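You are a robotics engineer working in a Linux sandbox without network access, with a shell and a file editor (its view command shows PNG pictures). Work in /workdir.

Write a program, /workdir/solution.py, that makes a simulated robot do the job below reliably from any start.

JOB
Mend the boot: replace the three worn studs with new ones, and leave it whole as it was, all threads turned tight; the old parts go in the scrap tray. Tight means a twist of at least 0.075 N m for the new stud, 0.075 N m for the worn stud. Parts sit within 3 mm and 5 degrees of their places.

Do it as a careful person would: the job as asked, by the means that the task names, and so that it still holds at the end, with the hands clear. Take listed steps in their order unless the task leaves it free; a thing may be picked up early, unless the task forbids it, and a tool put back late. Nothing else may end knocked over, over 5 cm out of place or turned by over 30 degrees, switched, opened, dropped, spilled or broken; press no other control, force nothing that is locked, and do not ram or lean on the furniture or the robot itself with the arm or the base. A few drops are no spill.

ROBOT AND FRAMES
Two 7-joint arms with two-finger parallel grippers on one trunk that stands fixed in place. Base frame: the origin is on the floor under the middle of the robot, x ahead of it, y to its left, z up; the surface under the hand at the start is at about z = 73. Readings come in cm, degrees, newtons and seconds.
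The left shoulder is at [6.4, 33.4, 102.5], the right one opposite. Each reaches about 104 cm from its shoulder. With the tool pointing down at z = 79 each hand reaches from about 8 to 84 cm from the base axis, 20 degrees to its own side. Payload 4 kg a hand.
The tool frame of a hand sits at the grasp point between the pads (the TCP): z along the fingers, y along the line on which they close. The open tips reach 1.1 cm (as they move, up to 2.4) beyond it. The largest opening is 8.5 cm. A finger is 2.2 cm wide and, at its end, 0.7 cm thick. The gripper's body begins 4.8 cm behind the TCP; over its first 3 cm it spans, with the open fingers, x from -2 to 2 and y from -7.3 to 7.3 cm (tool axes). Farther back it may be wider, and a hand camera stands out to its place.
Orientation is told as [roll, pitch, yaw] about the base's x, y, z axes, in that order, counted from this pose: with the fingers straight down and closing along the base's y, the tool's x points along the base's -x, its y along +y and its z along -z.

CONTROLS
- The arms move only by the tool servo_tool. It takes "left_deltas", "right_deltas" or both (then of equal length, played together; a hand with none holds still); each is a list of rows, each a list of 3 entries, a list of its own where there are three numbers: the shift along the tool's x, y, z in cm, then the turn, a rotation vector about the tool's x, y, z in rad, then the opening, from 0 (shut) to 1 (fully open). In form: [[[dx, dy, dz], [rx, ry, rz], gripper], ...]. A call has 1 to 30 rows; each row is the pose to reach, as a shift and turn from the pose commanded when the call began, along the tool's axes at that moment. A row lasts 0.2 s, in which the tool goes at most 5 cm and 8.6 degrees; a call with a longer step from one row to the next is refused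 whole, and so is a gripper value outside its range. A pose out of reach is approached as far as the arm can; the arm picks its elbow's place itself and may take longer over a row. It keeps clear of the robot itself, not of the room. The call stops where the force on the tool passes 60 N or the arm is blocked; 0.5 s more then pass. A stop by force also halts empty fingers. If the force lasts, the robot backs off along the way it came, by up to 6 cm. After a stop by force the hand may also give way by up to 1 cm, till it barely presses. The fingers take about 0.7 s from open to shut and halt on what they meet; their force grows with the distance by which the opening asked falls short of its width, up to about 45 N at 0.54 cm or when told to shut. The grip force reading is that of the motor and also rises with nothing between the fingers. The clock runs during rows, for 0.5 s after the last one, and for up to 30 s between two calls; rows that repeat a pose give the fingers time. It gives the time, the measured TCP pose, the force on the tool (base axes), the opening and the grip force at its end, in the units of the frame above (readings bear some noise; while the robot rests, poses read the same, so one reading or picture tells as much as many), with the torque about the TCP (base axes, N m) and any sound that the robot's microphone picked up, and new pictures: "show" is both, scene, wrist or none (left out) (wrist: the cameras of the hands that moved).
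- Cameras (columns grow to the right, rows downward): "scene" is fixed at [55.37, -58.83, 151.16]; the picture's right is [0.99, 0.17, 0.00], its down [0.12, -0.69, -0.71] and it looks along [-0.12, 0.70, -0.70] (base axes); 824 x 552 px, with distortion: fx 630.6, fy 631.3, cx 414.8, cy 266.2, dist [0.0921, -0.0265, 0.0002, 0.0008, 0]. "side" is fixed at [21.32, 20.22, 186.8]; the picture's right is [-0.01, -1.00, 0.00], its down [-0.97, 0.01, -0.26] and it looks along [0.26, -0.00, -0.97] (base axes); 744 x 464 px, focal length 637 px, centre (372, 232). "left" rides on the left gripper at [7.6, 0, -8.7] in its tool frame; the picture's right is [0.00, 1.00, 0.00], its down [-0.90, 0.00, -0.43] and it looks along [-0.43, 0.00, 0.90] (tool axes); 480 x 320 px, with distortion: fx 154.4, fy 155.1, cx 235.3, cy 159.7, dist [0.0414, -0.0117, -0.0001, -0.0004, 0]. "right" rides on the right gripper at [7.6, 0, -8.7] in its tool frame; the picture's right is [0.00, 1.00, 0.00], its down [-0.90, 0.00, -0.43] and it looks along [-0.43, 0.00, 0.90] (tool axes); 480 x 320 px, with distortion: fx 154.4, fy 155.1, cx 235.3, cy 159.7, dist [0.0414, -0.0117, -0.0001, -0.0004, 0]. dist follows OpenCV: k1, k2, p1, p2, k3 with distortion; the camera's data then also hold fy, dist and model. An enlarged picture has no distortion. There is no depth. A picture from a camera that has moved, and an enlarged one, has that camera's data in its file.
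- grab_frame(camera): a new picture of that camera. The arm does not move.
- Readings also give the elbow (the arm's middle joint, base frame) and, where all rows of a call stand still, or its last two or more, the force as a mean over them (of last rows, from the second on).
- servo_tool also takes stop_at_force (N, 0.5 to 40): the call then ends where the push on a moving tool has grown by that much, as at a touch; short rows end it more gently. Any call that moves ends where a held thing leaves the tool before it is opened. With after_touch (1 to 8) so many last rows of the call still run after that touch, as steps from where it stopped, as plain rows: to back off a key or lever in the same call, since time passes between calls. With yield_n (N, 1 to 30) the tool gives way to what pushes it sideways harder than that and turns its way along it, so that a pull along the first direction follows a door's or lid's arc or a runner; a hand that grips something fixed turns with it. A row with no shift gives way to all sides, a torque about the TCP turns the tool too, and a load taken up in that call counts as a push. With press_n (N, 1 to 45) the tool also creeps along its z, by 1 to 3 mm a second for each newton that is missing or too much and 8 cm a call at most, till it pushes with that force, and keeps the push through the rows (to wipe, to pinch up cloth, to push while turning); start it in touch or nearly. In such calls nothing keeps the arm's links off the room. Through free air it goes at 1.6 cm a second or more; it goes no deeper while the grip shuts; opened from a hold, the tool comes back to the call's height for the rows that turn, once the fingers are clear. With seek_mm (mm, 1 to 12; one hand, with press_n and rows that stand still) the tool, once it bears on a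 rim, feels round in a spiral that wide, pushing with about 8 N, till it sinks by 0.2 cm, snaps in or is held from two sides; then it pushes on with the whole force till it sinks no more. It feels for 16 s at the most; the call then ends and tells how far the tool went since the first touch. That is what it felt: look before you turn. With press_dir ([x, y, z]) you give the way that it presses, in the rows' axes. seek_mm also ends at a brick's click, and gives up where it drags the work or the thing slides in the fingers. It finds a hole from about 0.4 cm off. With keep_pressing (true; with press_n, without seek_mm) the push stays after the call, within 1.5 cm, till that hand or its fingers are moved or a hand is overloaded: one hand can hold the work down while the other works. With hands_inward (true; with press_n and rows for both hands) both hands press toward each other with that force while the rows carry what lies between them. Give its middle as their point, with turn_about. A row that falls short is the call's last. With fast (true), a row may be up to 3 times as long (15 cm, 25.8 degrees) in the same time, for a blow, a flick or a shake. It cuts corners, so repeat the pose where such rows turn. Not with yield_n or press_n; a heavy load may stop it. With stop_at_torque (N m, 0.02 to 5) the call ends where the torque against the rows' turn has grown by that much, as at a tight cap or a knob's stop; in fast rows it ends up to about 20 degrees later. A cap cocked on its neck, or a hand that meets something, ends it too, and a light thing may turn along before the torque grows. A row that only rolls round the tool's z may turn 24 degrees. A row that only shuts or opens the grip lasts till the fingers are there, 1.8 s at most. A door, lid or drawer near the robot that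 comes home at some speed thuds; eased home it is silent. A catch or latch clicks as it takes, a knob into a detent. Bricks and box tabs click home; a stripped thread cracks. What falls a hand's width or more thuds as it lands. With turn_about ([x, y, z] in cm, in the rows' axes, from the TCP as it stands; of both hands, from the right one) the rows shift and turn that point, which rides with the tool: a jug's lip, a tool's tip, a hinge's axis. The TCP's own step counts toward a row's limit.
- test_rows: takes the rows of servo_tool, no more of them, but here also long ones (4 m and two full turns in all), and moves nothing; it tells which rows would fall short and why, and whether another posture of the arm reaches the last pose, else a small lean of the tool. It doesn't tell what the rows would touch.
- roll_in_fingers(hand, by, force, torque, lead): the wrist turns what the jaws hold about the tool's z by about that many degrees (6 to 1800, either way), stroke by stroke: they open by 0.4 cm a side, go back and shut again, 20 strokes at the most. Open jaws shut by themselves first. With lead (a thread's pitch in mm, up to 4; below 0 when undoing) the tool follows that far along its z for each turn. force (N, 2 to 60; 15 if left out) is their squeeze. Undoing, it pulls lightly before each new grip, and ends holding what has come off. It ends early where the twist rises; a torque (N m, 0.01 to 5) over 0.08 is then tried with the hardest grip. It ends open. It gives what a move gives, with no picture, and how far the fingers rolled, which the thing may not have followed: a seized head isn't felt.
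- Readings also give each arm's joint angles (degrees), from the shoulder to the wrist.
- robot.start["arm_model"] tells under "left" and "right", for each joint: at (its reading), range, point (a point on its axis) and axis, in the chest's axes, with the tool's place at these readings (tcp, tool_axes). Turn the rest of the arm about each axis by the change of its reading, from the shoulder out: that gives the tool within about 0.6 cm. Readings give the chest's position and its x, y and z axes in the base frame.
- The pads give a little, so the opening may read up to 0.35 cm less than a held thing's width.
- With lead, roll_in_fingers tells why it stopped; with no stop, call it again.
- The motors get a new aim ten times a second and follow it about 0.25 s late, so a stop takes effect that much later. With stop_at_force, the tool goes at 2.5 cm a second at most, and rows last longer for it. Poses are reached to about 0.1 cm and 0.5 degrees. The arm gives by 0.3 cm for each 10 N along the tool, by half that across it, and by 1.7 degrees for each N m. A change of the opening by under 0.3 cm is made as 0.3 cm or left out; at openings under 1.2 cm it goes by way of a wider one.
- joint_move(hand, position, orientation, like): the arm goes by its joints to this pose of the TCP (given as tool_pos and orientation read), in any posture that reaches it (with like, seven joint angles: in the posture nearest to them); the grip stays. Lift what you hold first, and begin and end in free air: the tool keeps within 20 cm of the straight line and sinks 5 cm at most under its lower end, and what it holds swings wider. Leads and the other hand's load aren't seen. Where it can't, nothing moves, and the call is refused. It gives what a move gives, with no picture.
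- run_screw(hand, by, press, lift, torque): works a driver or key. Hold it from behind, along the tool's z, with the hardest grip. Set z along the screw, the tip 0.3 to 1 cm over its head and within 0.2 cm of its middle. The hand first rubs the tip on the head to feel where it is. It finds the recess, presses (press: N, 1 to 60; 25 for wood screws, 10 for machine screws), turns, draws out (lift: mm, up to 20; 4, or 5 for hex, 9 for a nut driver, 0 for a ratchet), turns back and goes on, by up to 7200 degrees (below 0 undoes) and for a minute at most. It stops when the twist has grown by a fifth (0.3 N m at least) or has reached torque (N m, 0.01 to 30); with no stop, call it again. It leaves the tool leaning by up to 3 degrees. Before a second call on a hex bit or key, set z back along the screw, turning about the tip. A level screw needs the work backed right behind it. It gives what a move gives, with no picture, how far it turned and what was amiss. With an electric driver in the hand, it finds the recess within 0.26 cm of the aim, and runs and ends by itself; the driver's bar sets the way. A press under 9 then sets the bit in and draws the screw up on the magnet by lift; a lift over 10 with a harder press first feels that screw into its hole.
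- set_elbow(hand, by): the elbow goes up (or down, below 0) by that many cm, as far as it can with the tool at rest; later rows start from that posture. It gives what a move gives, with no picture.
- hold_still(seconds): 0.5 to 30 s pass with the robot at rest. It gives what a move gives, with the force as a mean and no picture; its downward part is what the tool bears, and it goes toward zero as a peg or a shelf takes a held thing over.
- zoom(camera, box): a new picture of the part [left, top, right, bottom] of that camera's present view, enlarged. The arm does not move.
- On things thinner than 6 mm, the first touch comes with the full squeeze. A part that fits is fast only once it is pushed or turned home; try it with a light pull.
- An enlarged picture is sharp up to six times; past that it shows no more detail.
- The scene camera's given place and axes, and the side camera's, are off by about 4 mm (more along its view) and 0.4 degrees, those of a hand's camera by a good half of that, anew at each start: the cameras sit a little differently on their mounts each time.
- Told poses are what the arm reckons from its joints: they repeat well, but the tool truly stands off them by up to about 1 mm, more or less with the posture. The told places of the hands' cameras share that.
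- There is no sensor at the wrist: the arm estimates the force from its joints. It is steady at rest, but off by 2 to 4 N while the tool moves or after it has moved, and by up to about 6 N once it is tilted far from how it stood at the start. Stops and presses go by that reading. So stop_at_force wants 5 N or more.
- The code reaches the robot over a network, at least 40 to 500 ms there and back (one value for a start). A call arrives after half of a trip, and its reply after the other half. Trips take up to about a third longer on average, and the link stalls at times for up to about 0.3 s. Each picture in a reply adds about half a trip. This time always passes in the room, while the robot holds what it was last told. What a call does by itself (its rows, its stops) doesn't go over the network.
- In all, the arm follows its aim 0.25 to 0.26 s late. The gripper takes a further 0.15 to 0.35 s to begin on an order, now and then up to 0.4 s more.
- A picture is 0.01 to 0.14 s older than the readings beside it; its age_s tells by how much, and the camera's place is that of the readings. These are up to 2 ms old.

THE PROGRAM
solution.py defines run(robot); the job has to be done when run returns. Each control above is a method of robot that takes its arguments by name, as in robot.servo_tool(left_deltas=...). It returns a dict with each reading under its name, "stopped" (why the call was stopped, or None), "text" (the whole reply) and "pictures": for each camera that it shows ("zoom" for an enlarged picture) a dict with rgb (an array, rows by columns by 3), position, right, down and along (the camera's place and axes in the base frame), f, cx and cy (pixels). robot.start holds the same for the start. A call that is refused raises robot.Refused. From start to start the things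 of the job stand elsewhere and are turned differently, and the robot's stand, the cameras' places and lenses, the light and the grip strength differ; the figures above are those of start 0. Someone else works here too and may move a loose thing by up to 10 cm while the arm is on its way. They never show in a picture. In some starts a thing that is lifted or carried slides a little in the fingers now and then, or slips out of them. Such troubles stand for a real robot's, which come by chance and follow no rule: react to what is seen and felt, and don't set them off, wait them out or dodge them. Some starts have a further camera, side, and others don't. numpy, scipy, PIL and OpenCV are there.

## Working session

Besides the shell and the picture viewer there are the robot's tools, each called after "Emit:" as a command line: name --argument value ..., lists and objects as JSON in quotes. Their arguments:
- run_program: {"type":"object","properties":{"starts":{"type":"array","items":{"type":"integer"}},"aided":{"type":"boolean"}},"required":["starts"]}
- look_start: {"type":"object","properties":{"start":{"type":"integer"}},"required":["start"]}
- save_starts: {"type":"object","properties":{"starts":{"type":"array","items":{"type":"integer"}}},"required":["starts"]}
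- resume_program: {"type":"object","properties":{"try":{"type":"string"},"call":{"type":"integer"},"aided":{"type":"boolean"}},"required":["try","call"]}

Start 0 reads:
time_s: 0.0
left_tool_pos: [47.93, 32.59, 111.0]
left_orientation: [0.0, -0.1, 0.0]
left_force: [0.0, 0.0, 0.0]
left_moment: [0.0, 0.0, 0.0]
left_finger_gap: 8.53
left_grip_force: 0.0
left_joint angles: [42.2, 20.3, 62.0, 79.4, -17.9, 90.7, -162.0]
left_elbow: [17.81, 23.52, 141.69]
right_tool_pos: [36.55, -9.01, 113.83]
right_orientation: [0.0, 0.0, 0.0]
right_force: [0.0, 0.0, 0.0]
right_moment: [0.0, 0.0, 0.0]
right_finger_gap: 8.53
right_grip_force: 0.1
right_joint angles: [35.8, 10.2, -2.8, 78.2, 0.6, 91.6, 141.5]
right_elbow: [12.4, -29.09, 143.9]
chest position: [-0.01, -0.01, 102.49]
chest axes: [[1.0, 0.0004, 0.0], [-0.0004, 1.0, 0.0], [0.0, 0.0, 1.0]]
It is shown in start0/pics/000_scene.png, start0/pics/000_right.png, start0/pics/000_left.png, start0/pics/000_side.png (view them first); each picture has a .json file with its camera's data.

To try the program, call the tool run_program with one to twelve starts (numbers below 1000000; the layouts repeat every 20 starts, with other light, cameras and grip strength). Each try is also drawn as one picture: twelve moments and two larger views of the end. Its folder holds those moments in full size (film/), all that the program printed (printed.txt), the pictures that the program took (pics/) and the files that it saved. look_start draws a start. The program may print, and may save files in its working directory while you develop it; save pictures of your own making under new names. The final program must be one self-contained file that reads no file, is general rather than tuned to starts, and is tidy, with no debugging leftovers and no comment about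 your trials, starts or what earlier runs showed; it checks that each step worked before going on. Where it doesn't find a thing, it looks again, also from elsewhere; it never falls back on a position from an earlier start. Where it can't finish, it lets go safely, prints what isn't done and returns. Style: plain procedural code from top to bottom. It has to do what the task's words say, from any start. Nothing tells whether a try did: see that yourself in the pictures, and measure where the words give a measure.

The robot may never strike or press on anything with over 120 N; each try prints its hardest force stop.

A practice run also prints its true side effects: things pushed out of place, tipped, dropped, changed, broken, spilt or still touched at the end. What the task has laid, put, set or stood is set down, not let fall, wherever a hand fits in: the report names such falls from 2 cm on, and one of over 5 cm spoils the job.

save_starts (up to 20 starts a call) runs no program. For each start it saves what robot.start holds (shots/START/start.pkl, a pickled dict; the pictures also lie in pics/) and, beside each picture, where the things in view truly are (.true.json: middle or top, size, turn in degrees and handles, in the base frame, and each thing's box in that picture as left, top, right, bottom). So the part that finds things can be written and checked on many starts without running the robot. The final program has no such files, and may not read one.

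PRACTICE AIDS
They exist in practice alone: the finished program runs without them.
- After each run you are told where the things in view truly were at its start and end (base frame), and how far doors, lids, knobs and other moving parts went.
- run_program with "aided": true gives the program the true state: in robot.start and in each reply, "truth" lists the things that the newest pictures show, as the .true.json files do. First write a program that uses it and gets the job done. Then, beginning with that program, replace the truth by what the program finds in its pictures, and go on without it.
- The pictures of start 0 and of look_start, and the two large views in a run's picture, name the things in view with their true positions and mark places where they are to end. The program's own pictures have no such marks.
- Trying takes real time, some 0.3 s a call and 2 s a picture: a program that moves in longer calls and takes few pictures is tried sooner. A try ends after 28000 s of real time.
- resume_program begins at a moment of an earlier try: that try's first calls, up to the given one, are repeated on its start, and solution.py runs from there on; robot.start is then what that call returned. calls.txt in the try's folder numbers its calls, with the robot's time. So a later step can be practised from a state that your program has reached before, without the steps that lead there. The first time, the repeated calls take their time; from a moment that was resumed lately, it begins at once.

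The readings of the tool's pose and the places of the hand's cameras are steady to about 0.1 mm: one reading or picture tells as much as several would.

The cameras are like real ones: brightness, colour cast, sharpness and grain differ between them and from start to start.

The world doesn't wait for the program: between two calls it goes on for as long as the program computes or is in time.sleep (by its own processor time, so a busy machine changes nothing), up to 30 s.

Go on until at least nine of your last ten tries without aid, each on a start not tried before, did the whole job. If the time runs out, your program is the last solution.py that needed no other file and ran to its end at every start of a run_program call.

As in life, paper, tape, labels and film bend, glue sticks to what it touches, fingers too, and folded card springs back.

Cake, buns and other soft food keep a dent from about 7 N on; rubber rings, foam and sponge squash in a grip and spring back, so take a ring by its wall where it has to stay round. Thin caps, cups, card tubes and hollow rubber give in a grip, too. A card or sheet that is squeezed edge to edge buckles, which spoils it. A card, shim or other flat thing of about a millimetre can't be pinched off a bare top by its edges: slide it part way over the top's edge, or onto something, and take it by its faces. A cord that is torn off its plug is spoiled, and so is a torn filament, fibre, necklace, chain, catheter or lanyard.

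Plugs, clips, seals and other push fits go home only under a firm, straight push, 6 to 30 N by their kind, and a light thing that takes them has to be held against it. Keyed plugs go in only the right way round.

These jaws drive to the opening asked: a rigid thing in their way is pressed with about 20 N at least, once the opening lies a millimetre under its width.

```bash
cd /workdir; ls -laR . | head -50; cat start0/pics/*.json; nproc; free -g; python3 -V; pip list 2>/dev/null
```

```text
.:
total 16
drwxr-xr-x  4 agent agent 4096 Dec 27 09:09 .
drwxr-xr-x 22 root  root  4096 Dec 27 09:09 ..
drwxr-xr-x  2 agent agent 4096 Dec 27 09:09 pics
drwxr-xr-x  3 agent agent 4096 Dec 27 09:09 start0

./pics:
total 8
drwxr-xr-x 2 agent agent 4096 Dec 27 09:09 .
drwxr-xr-x 4 agent agent 4096 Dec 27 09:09 ..

./start0:
total 12
drwxr-xr-x 3 agent agent 4096 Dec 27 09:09 .
drwxr-xr-x 4 agent agent 4096 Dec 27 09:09 ..
drwxr-xr-x 2 agent agent 4096 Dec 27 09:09 pics

./start0/pics:
total 1624
drwxr-xr-x 2 agent agent   4096 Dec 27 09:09 .
drwxr-xr-x 3 agent agent   4096 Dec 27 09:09 ..
-rw-r--r-- 1 agent agent    271 Jan  1  1970 000_left.json
-rw-r--r-- 1 agent agent 223936 Jan  1  1970 000_left.png
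-rw-r--r-- 1 agent agent    272 Jan  1  1970 000_right.json
-rw-r--r-- 1 agent agent 224023 Jan  1  1970 000_right.png
-rw-r--r-- 1 agent agent    272 Jan  1  1970 000_scene.json
-rw-r--r-- 1 agent agent 699830 Jan  1  1970 000_scene.png
-rw-r--r-- 1 agent agent    193 Jan  1  1970 000_side.json
-rw-r--r-- 1 agent agent 485024 Jan  1  1970 000_side.png
{"position": [40.43, 32.57, 119.66], "right": [0.0004, 1.0, 0.0009], "down": [0.902, -0.0008, 0.4319], "along": [0.4319, 0.0007, -0.902], "f": 154.4, "cx": 235.3, "cy": 159.7, "fy": 155.1, "dist": [0.0414, -0.0117, -0.0001, -0.0004, 0], "model": "radial", "age_s": 0.041}{"position": [28.93, -9.03, 122.56], "right": [0.0008, 1.0, -0.0], "down": [0.9023, -0.0007, 0.4312], "along": [0.4312, -0.0004, -0.9023], "f": 154.4, "cx": 235.3, "cy": 159.7, "fy": 155.1, "dist": [0.0414, -0.0117, -0.0001, -0.0004, 0], "model": "radial", "age_s": 0.038}{"position": [55.37, -58.83, 151.16], "right": [0.9853, 0.1706, 0.0], "down": [0.12, -0.6928, -0.7111], "along": [-0.1213, 0.7007, -0.7031], "f": 630.6, "cx": 414.8, "cy": 266.2, "fy": 631.3, "dist": [0.0921, -0.0265, 0.0002, 0.0008, 0], "model": "radial", "age_s": 0.112}{"position": [21.32, 20.22, 186.8], "right": [-0.0067, -1.0, 0.0], "down": [-0.9656, 0.0064, -0.2598], "along": [0.2598, -0.0017, -0.9657], "f": 637.4, "cx": 372.0, "cy": 232.0, "age_s": 0.094}2
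               total        used        free      shared  buff/cache   available
Mem:               3           0           3           0           0           3
Swap:              0           0           0
Python 3.13.15
```

View /workdir/start0/pics/000_scene.png

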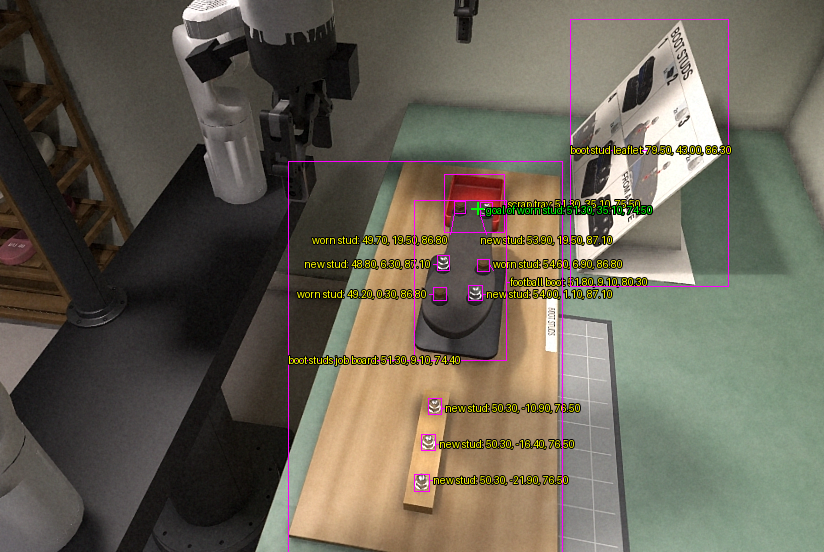

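View /workdir/start0/pics/000_right.png

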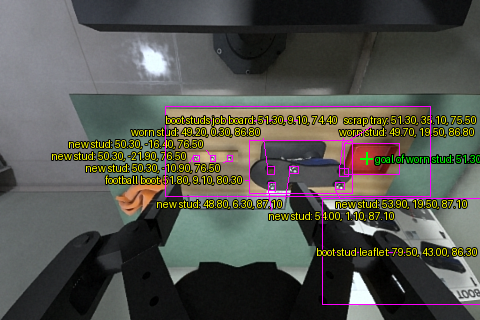

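View /workdir/start0/pics/000_left.png

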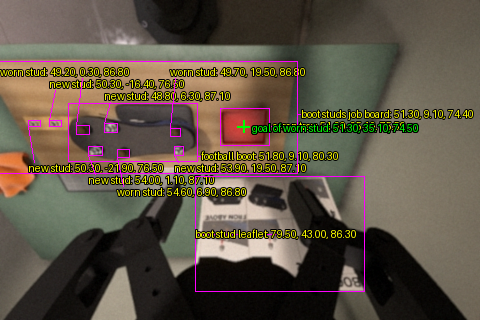

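View /workdir/start0/pics/000_side.png

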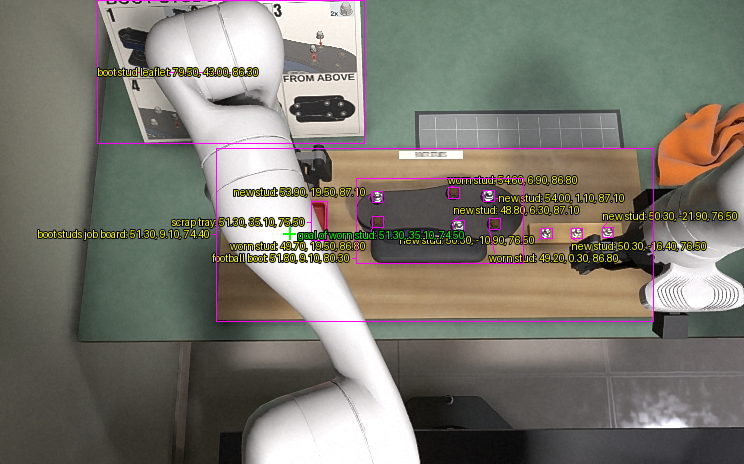

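Emit:
save_starts --starts '[0,1,2,3,4,5,6,7,8,9,10,11,12,13,14,15,16,17,18,19]'

```text
shots/0: start.pkl, pics/000_scene.true.json, pics/000_right.true.json, pics/000_left.true.json, pics/000_side.true.json
shots/1: start.pkl, pics/000_scene.true.json, pics/000_right.true.json, pics/000_left.true.json, pics/000_side.true.json
shots/2: start.pkl, pics/000_scene.true.json, pics/000_right.true.json, pics/000_left.true.json, pics/000_side.true.json
shots/3: start.pkl, pics/000_scene.true.json, pics/000_right.true.json, pics/000_left.true.json, pics/000_side.true.json
shots/4: start.pkl, pics/000_scene.true.json, pics/000_right.true.json, pics/000_left.true.json, pics/000_side.true.json
shots/5: start.pkl, pics/000_scene.true.json, pics/000_right.true.json, pics/000_left.true.json, pics/000_side.true.json
shots/6: start.pkl, pics/000_scene.true.json, pics/000_right.true.json, pics/000_left.true.json, pics/000_side.true.json
shots/7: start.pkl, pics/000_scene.true.json, pics/000_right.true.json, pics/000_left.true.json, pics/000_side.true.json
shots/8: start.pkl, pics/000_scene.true.json, pics/000_right.true.json, pics/000_left.true.json, pics/000_side.true.json
shots/9: start.pkl, pics/000_scene.true.json, pics/000_right.true.json, pics/000_left.true.json, pics/000_side.true.json
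shots/10: start.pkl, pics/000_scene.true.json, pics/000_right.true.json, pics/000_left.true.json, pics/000_side.true.json
shots/11: start.pkl, pics/000_scene.true.json, pics/000_right.true.json, pics/000_left.true.json, pics/000_side.true.json
shots/12: start.pkl, pics/000_scene.true.json, pics/000_right.true.json, pics/000_left.true.json, pics/000_side.true.json
shots/13: start.pkl, pics/000_scene.true.json, pics/000_right.true.json, pics/000_left.true.json, pics/000_side.true.json
shots/14: start.pkl, pics/000_scene.true.json, pics/000_right.true.json, pics/000_left.true.json, pics/000_side.true.json
shots/15: start.pkl, pics/000_scene.true.json, pics/000_right.true.json, pics/000_left.true.json, pics/000_side.true.json
shots/16: start.pkl, pics/000_scene.true.json, pics/000_right.true.json, pics/000_left.true.json, pics/000_side.true.json
shots/17: start.pkl, pics/000_scene.true.json, pics/000_right.true.json, pics/000_left.true.json, pics/000_side.true.json
shots/18: start.pkl, pics/000_scene.true.json, pics/000_right.true.json, pics/000_left.true.json, pics/000_side.true.json
shots/19: start.pkl, pics/000_scene.true.json, pics/000_right.true.json, pics/000_left.true.json, pics/000_side.true.json
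```

```bash
cd /workdir; ls shots/0 shots/0/pics; cat shots/0/pics/000_scene.true.json; python3 -c "
import pickle
d=pickle.load(open('shots/0/start.pkl','rb'))
for k,v in d.items():
    if k=='pictures':
        for c,p in v.items(): print(c,{a:(b if a!='rgb' else b.shape) for a,b in p.items()})
    else: print(k,repr(v))
"; python3 -c "import cv2,scipy,numpy,PIL;print(cv2.__version__,scipy.__version__,numpy.__version__,PIL.__version__)"; python3 -c "import matplotlib"; python3 -c "import sklearn"; python3 -c "import torch"
```

```text
shots/0:
pics
start.pkl

shots/0/pics:
000_left.json
000_left.png
000_left.true.json
000_right.json
000_right.png
000_right.true.json
000_scene.json
000_scene.png
000_scene.true.json
000_side.json
000_side.png
000_side.true.json
{"time_s": 0.0, "things": [{"name": "new stud", "centre": [50.3, -10.9, 76.5], "size": [1.8, 1.8, 2.2], "yaw": -90.0, "tilt": 0, "foot_top_z": [75.4, 77.6], "box": [428, 398, 441, 414]}, {"name": "new stud", "centre": [53.9, 19.5, 87.1], "size": [1.8, 1.8, 2.2], "yaw": -90.0, "tilt": 0, "foot_top_z": [86.0, 88.2], "box": [480, 202, 492, 215]}, {"name": "new stud", "centre": [48.8, 6.3, 87.1], "size": [1.8, 1.8, 2.2], "yaw": -90.0, "tilt": 0, "foot_top_z": [86.0, 88.2], "box": [437, 255, 449, 270]}, {"name": "new stud", "centre": [50.3, -16.4, 76.5], "size": [1.8, 1.8, 2.2], "yaw": -90.0, "tilt": 0, "foot_top_z": [75.4, 77.6], "box": [421, 434, 435, 450]}, {"name": "new stud", "centre": [50.3, -21.9, 76.5], "size": [1.8, 1.8, 2.2], "yaw": -90.0, "tilt": 0, "foot_top_z": [75.4, 77.6], "box": [414, 474, 429, 491]}, {"name": "new stud", "centre": [54.0, 1.1, 87.1], "size": [1.8, 1.8, 2.2], "yaw": -90.0, "tilt": 0, "foot_top_z": [86.0, 88.2], "box": [468, 285, 482, 300]}, {"name": "worn stud", "centre": [49.7, 19.5,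 86.8], "size": [1.8, 1.8, 1.6], "yaw": -90.0, "tilt": 0, "foot_top_z": [86.0, 87.6], "box": [454, 201, 465, 213]}, {"name": "worn stud", "centre": [54.6, 6.9, 86.8], "size": [1.8, 1.8, 1.6], "yaw": -90.0, "tilt": 0, "foot_top_z": [86.0, 87.6], "box": [477, 259, 489, 271]}, {"name": "worn stud", "centre": [49.2, 0.3, 86.8], "size": [1.8, 1.8, 1.6], "yaw": -90.0, "tilt": 0, "foot_top_z": [86.0, 87.6], "box": [433, 287, 446, 300]}, {"name": "scrap", "top": [51.3, 35.1, 74.5], "size": [12.4, 9.4], "yaw": -90.0}, {"name": "scrap tray", "centre": [51.3, 35.1, 75.5], "size": [13.0, 10.0, 2.8], "yaw": -90.0, "tilt": 0, "foot_top_z": [74.1, 76.9], "box": [444, 174, 504, 232]}, {"name": "football boot", "centre": [51.8, 9.1, 80.3], "size": [27.9, 12.6, 12.4], "yaw": -90.0, "tilt": 0, "foot_top_z": [74.1, 86.4], "box": [414, 200, 506, 360]}, {"name": "boot stud leaflet", "centre": [79.5, 43.0, 86.3], "size": [42.0, 19.3, 26.5], "yaw": -89.0, "tilt": 0, "foot_top_z": [73.0, 99.5], "box": [570, 19, 728, 286]}, {"name": "boot studs job board", "centre": [51.3, 9.1, 74.4], "size": [78.0, 32.0, 2.9], "yaw": -90.0, "tilt": 0, "foot_top_z": [73.0, 75.9], "box": [288, 161, 562, 556]}]}stopped None
text 'time_s: 0.0\nleft_tool_pos: [47.93, 32.59, 111.0]\nleft_orientation: [0.0, -0.1, 0.0]\nleft_force: [0.0, 0.0, 0.0]\nleft_moment: [0.0, 0.0, 0.0]\nleft_finger_gap: 8.53\nleft_grip_force: 0.0\nleft_joint angles: [42.2, 20.3, 62.0, 79.4, -17.9, 90.7, -162.0]\nleft_elbow: [17.81, 23.52, 141.69]\nright_tool_pos: [36.55, -9.01, 113.83]\nright_orientation: [0.0, 0.0, 0.0]\nright_force: [0.0, 0.0, 0.0]\nright_moment: [0.0, 0.0, 0.0]\nright_finger_gap: 8.53\nright_grip_force: 0.1\nright_joint angles: [35.8, 10.2, -2.8, 78.2, 0.6, 91.6, 141.5]\nright_elbow: [12.4, -29.09, 143.9]\nchest position: [-0.01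, -0.01, 102.49]\nchest axes: [[1.0, 0.0004, 0.0], [-0.0004, 1.0, 0.0], [0.0, 0.0, 1.0]]'
time_s 0.0
left_tool_pos [47.93, 32.59, 111.0]
left_orientation [0.0, -0.1, 0.0]
left_force [0.0, 0.0, 0.0]
left_moment [0.0, 0.0, 0.0]
left_finger_gap 8.53
left_grip_force 0.0
left_joint angles [42.2, 20.3, 62.0, 79.4, -17.9, 90.7, -162.0]
left_elbow [17.81, 23.52, 141.69]
right_tool_pos [36.55, -9.01, 113.83]
right_orientation [0.0, 0.0, 0.0]
right_force [0.0, 0.0, 0.0]
right_moment [0.0, 0.0, 0.0]
right_finger_gap 8.53
right_grip_force 0.1
right_joint angles [35.8, 10.2, -2.8, 78.2, 0.6, 91.6, 141.5]
right_elbow [12.4, -29.09, 143.9]
chest position [-0.01, -0.01, 102.49]
chest axes [[1.0, 0.0004, 0.0], [-0.0004, 1.0, 0.0], [0.0, 0.0, 1.0]]
scene {'position': array([ 55.37, -58.83, 151.16]), 'right': array([0.9853, 0.1706, 0.    ]), 'down': array([ 0.12  , -0.6928, -0.7111]), 'along': array([-0.1213,  0.7007, -0.7031]), 'f': 630.6, 'cx': 414.8, 'cy': 266.2, 'fy': 631.3, 'dist': array([ 0.0921, -0.0265,  0.0002,  0.0008,  0.    ]), 'model': 'radial', 'age_s': 0.112, 'rgb': (552, 824, 3)}
right {'position': array([ 28.93,  -9.03, 122.56]), 'right': array([ 8.e-04,  1.e+00, -0.e+00]), 'down': array([ 9.023e-01, -7.000e-04,  4.312e-01]), 'along': array([ 4.312e-01, -4.000e-04, -9.023e-01]), 'f': 154.4, 'cx': 235.3, 'cy': 159.7, 'fy': 155.1, 'dist': array([ 0.0414, -0.0117, -0.0001, -0.0004,  0.    ]), 'model': 'radial', 'age_s': 0.038, 'rgb': (320, 480, 3)}
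left {'position': array([ 40.43,  32.57, 119.66]), 'right': array([4.e-04, 1.e+00, 9.e-04]), 'down': array([ 9.020e-01, -8.000e-04,  4.319e-01]), 'along': array([ 4.319e-01,  7.000e-04, -9.020e-01]), 'f': 154.4, 'cx': 235.3, 'cy': 159.7, 'fy': 155.1, 'dist': array([ 0.0414, -0.0117, -0.0001, -0.0004,  0.    ]), 'model': 'radial', 'age_s': 0.041, 'rgb': (320, 480, 3)}
side {'position': array([ 21.32,  20.22, 186.8 ]), 'right': array([-0.0067, -1.    ,  0.    ]), 'down': array([-0.9656,  0.0064, -0.2598]), 'along': array([ 0.2598, -0.0017, -0.9657]), 'f': 637.4, 'cx': 372.0, 'cy': 232.0, 'age_s': 0.094, 'rgb': (464, 744, 3)}
arm_model {'left': {'at': [42.25, 20.33, 62.02, 79.37, -17.88, 90.65, -162.03], 'range': [[-175.0, 175.0], [-126.0, 126.0], [-175.0, 175.0], [2.0, 145.0], [-175.0, 175.0], [-117.0, 117.0], [-175.0, 175.0]], 'point': [[6.0, 33.0, -12.84], [6.36, 33.4, 0.0], [12.2, 28.96, 19.73], [17.8, 23.46, 39.26], [37.82, 29.32, 39.33], [47.9, 32.58, 39.47], [47.92, 32.56, 22.72]], 'axis': [[0.0, 0.0, -1.0], [0.6723, 0.7403, 0.0], [0.2572, -0.2336, 0.9377], [-0.2976, 0.904, 0.3069], [0.9511, 0.3087, 0.0128], [-0.3088, 0.9511, -0.0002], [0.0014, 0.0002, -1.0]], 'slides': [False, False, False, False, False, False, False], 'tcp': [47.95, 32.57, 8.52], 'tool_axes': [[-1.0, -0.0002, -0.0014], [-0.0002, 1.0, 0.0002], [0.0014, 0.0002, -1.0]]}, 'right': {'at': [35.76, 10.21, -2.81, 78.2, 0.55, 91.59, 141.48], 'range': [[-175.0, 175.0], [-126.0, 126.0], [-175.0, 175.0], [2.0, 145.0], [-175.0, 175.0], [-117.0, 117.0], [-175.0, 175.0]], 'point': [[6.0, -33.0, -12.84], [6.31, -33.44, 0.0], [9.71, -31.77, 20.7], [12.34, -29.1, 41.42], [28.25, -15.62, 42.0], [36.52, -9.02, 42.3], [36.52, -9.01, 25.55]], 'axis': [[0.0, 0.0, 1.0], [-0.5844, 0.8115, 0.0], [-0.1438, -0.1036, -0.9842],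 [-0.6228, 0.7823, 0.0087], [-0.7822, -0.6224, -0.028], [-0.6226, 0.7825, -0.001], [-0.0008, 0.0006, 1.0]], 'slides': [False, False, False, False, False, False, False], 'tcp': [36.54, -9.02, 11.35], 'tool_axes': [[-1.0, 0.0002, -0.0008], [0.0002, 1.0, -0.0006], [0.0008, -0.0006, -1.0]]}}
4.12.0 1.16.1 2.3.5 12.3.0Traceback (most recent call last):
  File "<string>", line 1, in <module>
    import matplotlib
ModuleNotFoundError: No module named 'matplotlib'
Traceback (most recent call last):
  File "<string>", line 1, in <module>
    import sklearn
ModuleNotFoundError: No module named 'sklearn'
Traceback (most recent call last):
  File "<string>", line 1, in <module>
    import torch
ModuleNotFoundError: No module named 'torch'
```

```bash
cd /workdir; mkdir -p dev v; cat > dev/ls.py <<'E'
import pickle,json,glob
for s in range(20):
    d=pickle.load(open(f'shots/{s}/start.pkl','rb'))
    th={}
    for f in glob.glob(f'shots/{s}/pics/*.true.json'):
        for t in json.load(open(f))['things']:
            th[(t['name'],tuple(t.get('centre',t.get('top'))))]=t
    print('==',s,list(d['pictures']),d['left_tool_pos'],d['left_orientation'],d['right_tool_pos'],d['right_orientation'],d['chest position'],d['pictures']['scene']['position'],d['pictures']['scene']['rgb'].shape,d['pictures']['right']['f'])
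    for n in sorted(set(k[0] for k in th)):
        L=[t for k,t in th.items() if k[0]==n]
        print('  ',n,[t.get('centre',t.get('top')) for t in L],set(tuple(t['size']) for t in L),set(t['yaw'] for t in L))
E
python3 dev/ls.py
python3 -c "
import cv2,numpy as np
for k in range(5):
    ims=[cv2.resize(cv2.imread(f'shots/{s}/pics/000_scene.png'),(824,552)) for s in range(4*k,4*k+4)]
    cv2.imwrite(f'v/scene{k}.png',np.vstack([np.hstack(ims[:2]),np.hstack(ims[2:])]))
"
```

```text
== 0 ['scene', 'right', 'left', 'side'] [47.93, 32.59, 111.0] [0.0, -0.1, 0.0] [36.55, -9.01, 113.83] [0.0, 0.0, 0.0] [-0.01, -0.01, 102.49] [ 55.37 -58.83 151.16] (552, 824, 3) 154.4
   boot stud leaflet [[79.5, 43.0, 86.3]] {(42.0, 19.3, 26.5)} {-89.0}
   boot studs job board [[51.3, 9.1, 74.4]] {(78.0, 32.0, 2.9)} {-90.0}
   football boot [[51.8, 9.1, 80.3]] {(27.9, 12.6, 12.4)} {-90.0}
   new stud [[50.3, -10.9, 76.5], [53.9, 19.5, 87.1], [48.8, 6.3, 87.1], [50.3, -16.4, 76.5], [50.3, -21.9, 76.5], [54.0, 1.1, 87.1]] {(1.8, 1.8, 2.2)} {-90.0}
   scrap [[51.3, 35.1, 74.5]] {(12.4, 9.4)} {-90.0}
   scrap tray [[51.3, 35.1, 75.5]] {(13.0, 10.0, 2.8)} {-90.0}
   worn stud [[49.7, 19.5, 86.8], [54.6, 6.9, 86.8], [49.2, 0.3, 86.8]] {(1.8, 1.8, 1.6)} {-90.0}
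== 1 ['scene', 'right', 'left', 'side'] [45.0, 9.34, 105.23] [-0.1, 0.1, 0.1] [46.53, -28.04, 106.59] [0.1, 0.0, 0.1] [0.0, 0.0, 102.49] [ 68.   -71.97 137.49] (552, 824, 3) 154.4
   boot stud leaflet [[74.6, 25.0, 86.3]] {(42.0, 19.3, 26.5)} {-74.0}
   boot studs job board [[41.3, -0.9, 74.4]] {(78.0, 32.0, 2.9)} {-90.0}Traceback (most recent call last):
  File "/workdir/dev/ls.py", line 11, in <module>
    print('  ',n,[t.get('centre',t.get('top')) for t in L],set(tuple(t['size']) for t in L),set(t['yaw'] for t in L))
                                                           ~~~^^^^^^^^^^^^^^^^^^^^^^^^^^^^^
  File "/workdir/dev/ls.py", line 11, in <genexpr>
    print('  ',n,[t.get('centre',t.get('top')) for t in L],set(tuple(t['size']) for t in L),set(t['yaw'] for t in L))
                                                                     ~^^^^^^^^
KeyError: 'size'
```

View /workdir/v/scene0.png

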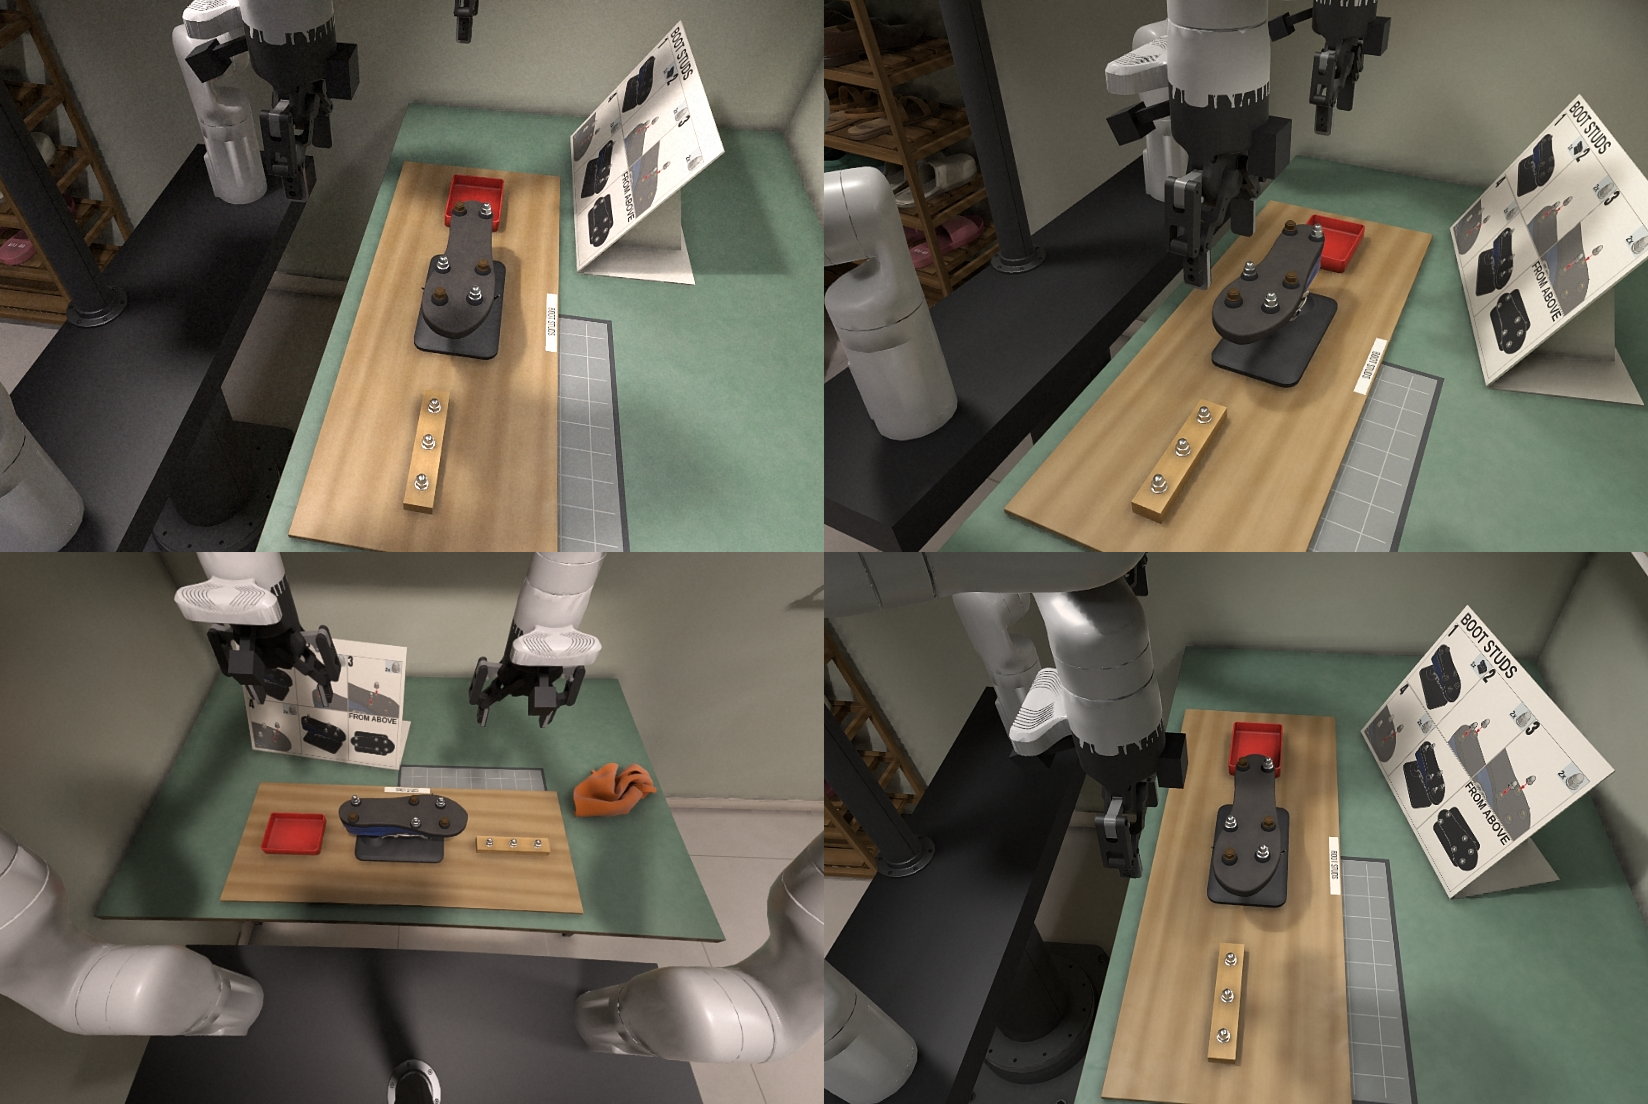

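```bash
cd /workdir; cat > dev/ls.py <<'E'
import pickle,json,glob
for s in range(20):
    d=pickle.load(open(f'shots/{s}/start.pkl','rb'))
    th={}
    for f in glob.glob(f'shots/{s}/pics/*.true.json'):
        for t in json.load(open(f))['things']:
            if 'size' not in t:
                continue
            th[(t['name'],tuple(t.get('centre',t.get('top'))))]=t
    print('==',s,len(d['pictures']),d['left_tool_pos'],d['right_tool_pos'],d['chest position'][2],d['pictures']['scene']['position'],d['pictures']['scene']['f'],d['pictures']['right']['f'])
    o=''
    for n in ['boot studs job board','football boot','scrap tray','boot stud leaflet']:
        for k,t in th.items():
            if k[0]==n: o+=f" {n.split()[-1]} {t['centre']} {t['yaw']}"
    print('  ',o, set(k[0] for k in th)-{'boot studs job board','football boot','scrap tray','boot stud leaflet','scrap','new stud','worn stud'})
    print('   new',sorted([t['centre'] for k,t in th.items() if k[0]=='new stud'],key=lambda c:c[1]),'worn',sorted([t['centre'] for k,t in th.items() if k[0]=='worn stud'],key=lambda c:c[1]))
E
python3 dev/ls.py; python3 -c "
import json
for t in json.load(open('shots/1/pics/000_scene.true.json'))['things']:
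    if 'size' not in t: print(t)"; grep -l '"part' shots/*/pics/*.true.json | head
```

```text
== 0 4 [47.93, 32.59, 111.0] [36.55, -9.01, 113.83] 102.49 [ 55.37 -58.83 151.16] 630.6 154.4
    board [51.3, 9.1, 74.4] -90.0 boot [51.8, 9.1, 80.3] -90.0 tray [51.3, 35.1, 75.5] -90.0 leaflet [79.5, 43.0, 86.3] -89.0 set()
   new [[50.3, -21.9, 76.5], [50.3, -16.4, 76.5], [50.3, -10.9, 76.5], [54.0, 1.1, 87.1], [48.8, 6.3, 87.1], [53.9, 19.5, 87.1]] worn [[49.2, 0.3, 86.8], [54.6, 6.9, 86.8], [49.7, 19.5, 86.8]]
== 1 4 [45.0, 9.34, 105.23] [46.53, -28.04, 106.59] 102.49 [ 68.   -71.97 137.49] 665.8 154.4
    board [41.3, -0.9, 74.4] -90.0 boot [41.8, -0.9, 80.3] -90.0 tray [41.3, 25.1, 75.5] -90.0 leaflet [74.6, 25.0, 86.3] -74.0 set()
   new [[40.3, -31.9, 76.5], [40.3, -26.4, 76.5], [40.3, -20.9, 76.5], [44.0, -8.9, 87.1], [38.8, -3.7, 87.1], [43.9, 9.5, 87.1]] worn [[39.2, -9.7, 86.8], [44.6, -3.1, 86.8], [39.7, 9.5, 86.8]]
== 2 4 [41.88, 18.91, 115.33] [43.91, -13.53, 110.49] 102.46 [  1.29   0.23 149.01] 348.8 154.4
    board [41.3, 4.1, 74.4] -90.0 boot [41.8, 4.1, 80.3] -90.0 tray [41.3, 30.1, 75.5] -90.0 set()
   new [[40.3, -26.9, 76.5], [40.3, -21.4, 76.5], [40.3, -15.9, 76.5], [44.0, -3.9, 87.1], [38.8, 1.3, 87.1], [43.9, 14.5, 87.1]] worn [[39.2, -4.7, 86.8], [44.6, 1.9, 86.8], [39.7, 14.5, 86.8]]
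== 3 4 [35.58, 12.05, 115.47] [41.57, -19.66, 109.51] 102.46 [ 54.73 -56.47 155.48] 591.2 154.4
    board [51.3, 4.1, 74.4] -90.0 boot [51.8, 4.1, 80.3] -90.0 set()
   new [[50.3, -26.9, 76.5], [50.3, -21.4, 76.5], [50.3, -15.9, 76.5], [54.0, -3.9, 87.1], [48.8, 1.3, 87.1], [53.9, 14.5, 87.1]] worn [[49.2, -4.7, 86.8], [54.6, 1.9, 86.8], [49.7, 14.5, 86.8]]
== 4 4 [41.15, 20.51, 109.85] [42.83, -16.78, 111.76] 102.47 [ 42.64  26.72 190.11] 748.8 154.4
    board [56.3, 9.1, 74.4] -90.0 boot [56.8, 9.1, 80.3] -90.0 tray [56.3, 35.1, 75.5] -90.0 set()
   new [[55.3, -21.9, 76.5], [55.3, -16.4, 76.5], [55.3, -10.9, 76.5], [59.0, 1.1, 87.1], [53.8, 6.3, 87.1], [58.9, 19.5, 87.1]] worn [[54.2, 0.3, 86.8], [59.6, 6.9, 86.8], [54.7, 19.5, 86.8]]
== 5 4 [44.01, 13.27, 107.41] [41.4, -20.02, 110.19] 102.49 [ 54.99 -75.67 136.26] 603.2 154.4
    board [56.3, -0.9, 74.4] -90.0 boot [56.8, -0.9, 80.3] -90.0 tray [56.3, 25.1, 75.5] -90.0 set()
   new [[55.3, -31.9, 76.5], [55.3, -26.4, 76.5], [55.3, -20.9, 76.5], [59.0, -8.9, 87.1], [53.8, -3.7, 87.1], [58.9, 9.5, 87.1]] worn [[54.2, -9.7, 86.8], [59.6, -3.1, 86.8], [54.7, 9.5, 86.8]]
== 6 4 [45.08, 9.07, 110.53] [39.57, -23.4, 111.11] 102.48 [ 59.26 -55.71 173.77] 696.7 154.4
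    board [41.3, -5.9, 74.4] -90.0 boot [41.8, -5.9, 80.3] -90.0 tray [41.3, 20.1, 75.5] -90.0 set()
   new [[40.3, -36.9, 76.5], [40.3, -31.4, 76.5], [40.3, -25.9, 76.5], [44.0, -13.9, 87.1], [38.8, -8.7, 87.1], [43.9, 4.5, 87.1]] worn [[39.2, -14.7, 86.8], [44.6, -8.1, 86.8], [39.7, 4.5, 86.8]]
== 7 4 [46.18, 28.7, 109.05] [37.37, -4.68, 112.44] 102.48 [ 31.67  17.27 182.1 ] 684.8 154.4
    board [56.3, 14.1, 74.4] -90.0 boot [56.8, 14.1, 80.3] -90.0 tray [56.3, 40.1, 75.5] -90.0 set()
   new [[55.3, -16.9, 76.5], [55.3, -11.4, 76.5], [55.3, -5.9, 76.5], [59.0, 6.1, 87.1], [53.8, 11.3, 87.1], [58.9, 24.5, 87.1]] worn [[54.2, 5.3, 86.8], [59.6, 11.9, 86.8], [54.7, 24.5, 86.8]]
== 8 4 [42.72, 16.95, 111.31] [43.19, -15.68, 105.84] 102.49 [ 48.47 -58.84 159.11] 619.5 154.4
    board [61.3, 4.1, 74.4] -90.0 boot [61.8, 4.1, 80.3] -90.0 tray [61.3, 30.1, 75.5] -90.0 set()
   new [[60.3, -26.9, 76.5], [60.3, -21.4, 76.5], [60.3, -15.9, 76.5], [64.0, -3.9, 87.1], [58.8, 1.3, 87.1], [63.9, 14.5, 87.1]] worn [[59.2, -4.7, 86.8], [64.6, 1.9, 86.8], [59.7, 14.5, 86.8]]
== 9 4 [41.11, 20.51, 113.89] [43.25, -15.61, 114.16] 102.47 [ 17.08 -57.11 150.33] 687.9 154.4
    board [46.3, 9.1, 74.4] -90.0 boot [46.8, 9.1, 80.3] -90.0 tray [46.3, 35.1, 75.5] -90.0 set()
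   new [[45.3, -21.9, 76.5], [45.3, -16.4, 76.5], [45.3, -10.9, 76.5], [49.0, 1.1, 87.1], [43.8, 6.3, 87.1], [48.9, 19.5, 87.1]] worn [[44.2, 0.3, 86.8], [49.6, 6.9, 86.8], [44.7, 19.5, 86.8]]
== 10 4 [43.05, 16.27, 107.78] [42.82, -16.79, 107.91] 102.48 [ 79.38 -67.87 146.22] 692.6 154.4
    board [56.3, 4.1, 74.4] -90.0 boot [56.8, 4.1, 80.3] -90.0 tray [56.3, 30.1, 75.5] -90.0 set()
   new [[55.3, -26.9, 76.5], [55.3, -21.4, 76.5], [55.3, -15.9, 76.5], [59.0, -3.9, 87.1], [53.8, 1.3, 87.1], [58.9, 14.5, 87.1]] worn [[54.2, -4.7, 86.8], [59.6, 1.9, 86.8], [54.7, 14.5, 86.8]]
== 11 4 [48.22, 25.04, 107.71] [44.55, -11.29, 111.6] 102.48 [  2.53 -28.3  155.87] 748.8 154.4
    board [61.3, 14.1, 74.4] -90.0 boot [61.8, 14.1, 80.3] -90.0 tray [61.3, 40.1, 75.5] -90.0 set()
   new [[60.3, -16.9, 76.5], [60.3, -11.4, 76.5], [60.3, -5.9, 76.5], [64.0, 6.1, 87.1], [58.8, 11.3, 87.1], [63.9, 24.5, 87.1]] worn [[59.2, 5.3, 86.8], [64.6, 11.9, 86.8], [59.7, 24.5, 86.8]]
== 12 4 [42.24, 18.1, 106.98] [42.78, -16.96, 107.33] 102.46 [ 34.31  30.35 183.11] 748.8 154.4
    board [61.3, 4.1, 74.4] -90.0 boot [61.8, 4.1, 80.3] -90.0 tray [61.3, 30.1, 75.5] -90.0 set()
   new [[60.3, -26.9, 76.5], [60.3, -21.4, 76.5], [60.3, -15.9, 76.5], [64.0, -3.9, 87.1], [58.8, 1.3, 87.1], [63.9, 14.5, 87.1]] worn [[59.2, -4.7, 86.8], [64.6, 1.9, 86.8], [59.7, 14.5, 86.8]]
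== 13 4 [48.5, 24.41, 105.68] [41.85, -19.05, 116.12] 102.46 [  6.7  -72.63 113.6 ] 715.6 154.4
    board [51.3, 4.1, 74.4] -90.0 boot [51.8, 4.1, 80.3] -90.0 tray [51.3, 30.1, 75.5] -90.0 leaflet [83.7, 20.4, 86.3] -104.0 set()
   new [[50.3, -26.9, 76.5], [50.3, -21.4, 76.5], [50.3, -15.9, 76.5], [54.0, -3.9, 87.1], [48.8, 1.3, 87.1], [53.9, 14.5, 87.1]] worn [[49.2, -4.7, 86.8], [54.6, 1.9, 86.8], [49.7, 14.5, 86.8]]
== 14 4 [40.43, 21.85, 110.8] [44.72, -10.58, 110.16] 102.47 [ 81.82 -57.55 145.66] 681.1 154.4
    board [61.3, 14.1, 74.4] -90.0 boot [61.8, 14.1, 80.3] -90.0 set()
   new [[60.3, -16.9, 76.5], [60.3, -11.4, 76.5], [60.3, -5.9, 76.5], [64.0, 6.1, 87.1], [58.8, 11.3, 87.1], [63.9, 24.5, 87.1]] worn [[59.2, 5.3, 86.8], [64.6, 11.9, 86.8], [59.7, 24.5, 86.8]]
== 15 4 [43.54, 14.82, 112.83] [41.94, -18.82, 111.82] 102.47 [ -5.2  -37.82 156.35] 748.8 154.4
    board [56.3, -0.9, 74.4] -90.0 boot [56.8, -0.9, 80.3] -90.0 tray [56.3, 25.1, 75.5] -90.0 set()
   new [[55.3, -31.9, 76.5], [55.3, -26.4, 76.5], [55.3, -20.9, 76.5], [59.0, -8.9, 87.1], [53.8, -3.7, 87.1], [58.9, 9.5, 87.1]] worn [[54.2, -9.7, 86.8], [59.6, -3.1, 86.8], [54.7, 9.5, 86.8]]
== 16 4 [36.64, 8.53, 115.82] [42.58, -17.27, 113.78] 102.5 [  2.08   0.31 149.96] 408.0 154.4
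    boot [56.8, -0.9, 80.3] -90.0 set()
   new [[55.3, -31.9, 76.5], [55.3, -26.4, 76.5], [55.3, -20.9, 76.5], [59.0, -8.9, 87.1], [53.8, -3.7, 87.1], [58.9, 9.5, 87.1]] worn [[54.2, -9.7, 86.8], [59.6, -3.1, 86.8], [54.7, 9.5, 86.8]]
== 17 4 [40.62, 21.48, 112.55] [43.85, -13.63, 112.52] 102.47 [ -0.23 -29.16 161.41] 728.0 154.4
    board [56.3, 4.1, 74.4] -90.0 boot [56.8, 4.1, 80.3] -90.0 tray [56.3, 30.1, 75.5] -90.0 set()
   new [[55.3, -26.9, 76.5], [55.3, -21.4, 76.5], [55.3, -15.9, 76.5], [59.0, -3.9, 87.1], [53.8, 1.3, 87.1], [58.9, 14.5, 87.1]] worn [[54.2, -4.7, 86.8], [59.6, 1.9, 86.8], [54.7, 14.5, 86.8]]
== 18 4 [48.25, 24.99, 107.98] [44.62, -11.08, 108.68] 102.48 [ 34.74  17.64 188.4 ] 748.8 154.4
    board [61.3, 9.1, 74.4] -90.0 boot [61.8, 9.1, 80.3] -90.0 tray [61.3, 35.1, 75.5] -90.0 set()
   new [[60.3, -21.9, 76.5], [60.3, -16.4, 76.5], [60.3, -10.9, 76.5], [64.0, 1.1, 87.1], [58.8, 6.3, 87.1], [63.9, 19.5, 87.1]] worn [[59.2, 0.3, 86.8], [64.6, 6.9, 86.8], [59.7, 19.5, 86.8]]
== 19 4 [44.0, 13.27, 112.85] [39.43, -23.64, 113.17] 102.48 [ 35.61 -72.29 150.79] 628.6 154.4
    board [51.3, -5.9, 74.4] -90.0 boot [51.8, -5.9, 80.3] -90.0 tray [51.3, 20.1, 75.5] -90.0 set()
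   new [[50.3, -36.9, 76.5], [50.3, -31.4, 76.5], [50.3, -25.9, 76.5], [54.0, -13.9, 87.1], [48.8, -8.7, 87.1], [53.9, 4.5, 87.1]] worn [[49.2, -14.7, 86.8], [54.6, -8.1, 86.8], [49.7, 4.5, 86.8]]
{'name': 'duster', 'centre': [58.3, -55.0, 74.7], 'corners': [[50.1, -43.5, 73.1], [56.6, -63.3, 75.2], [65.1, -64.9, 73.1], [58.5, -44.7, 73.8]], 'top_z': 77.4, 'own_corners': [[65.1, -64.9, 73.1], [56.6, -63.3, 75.2], [51.7, -43.5, 73.1], [65.6, -56.9, 74.9]], 'lies_open': 0.33}
```

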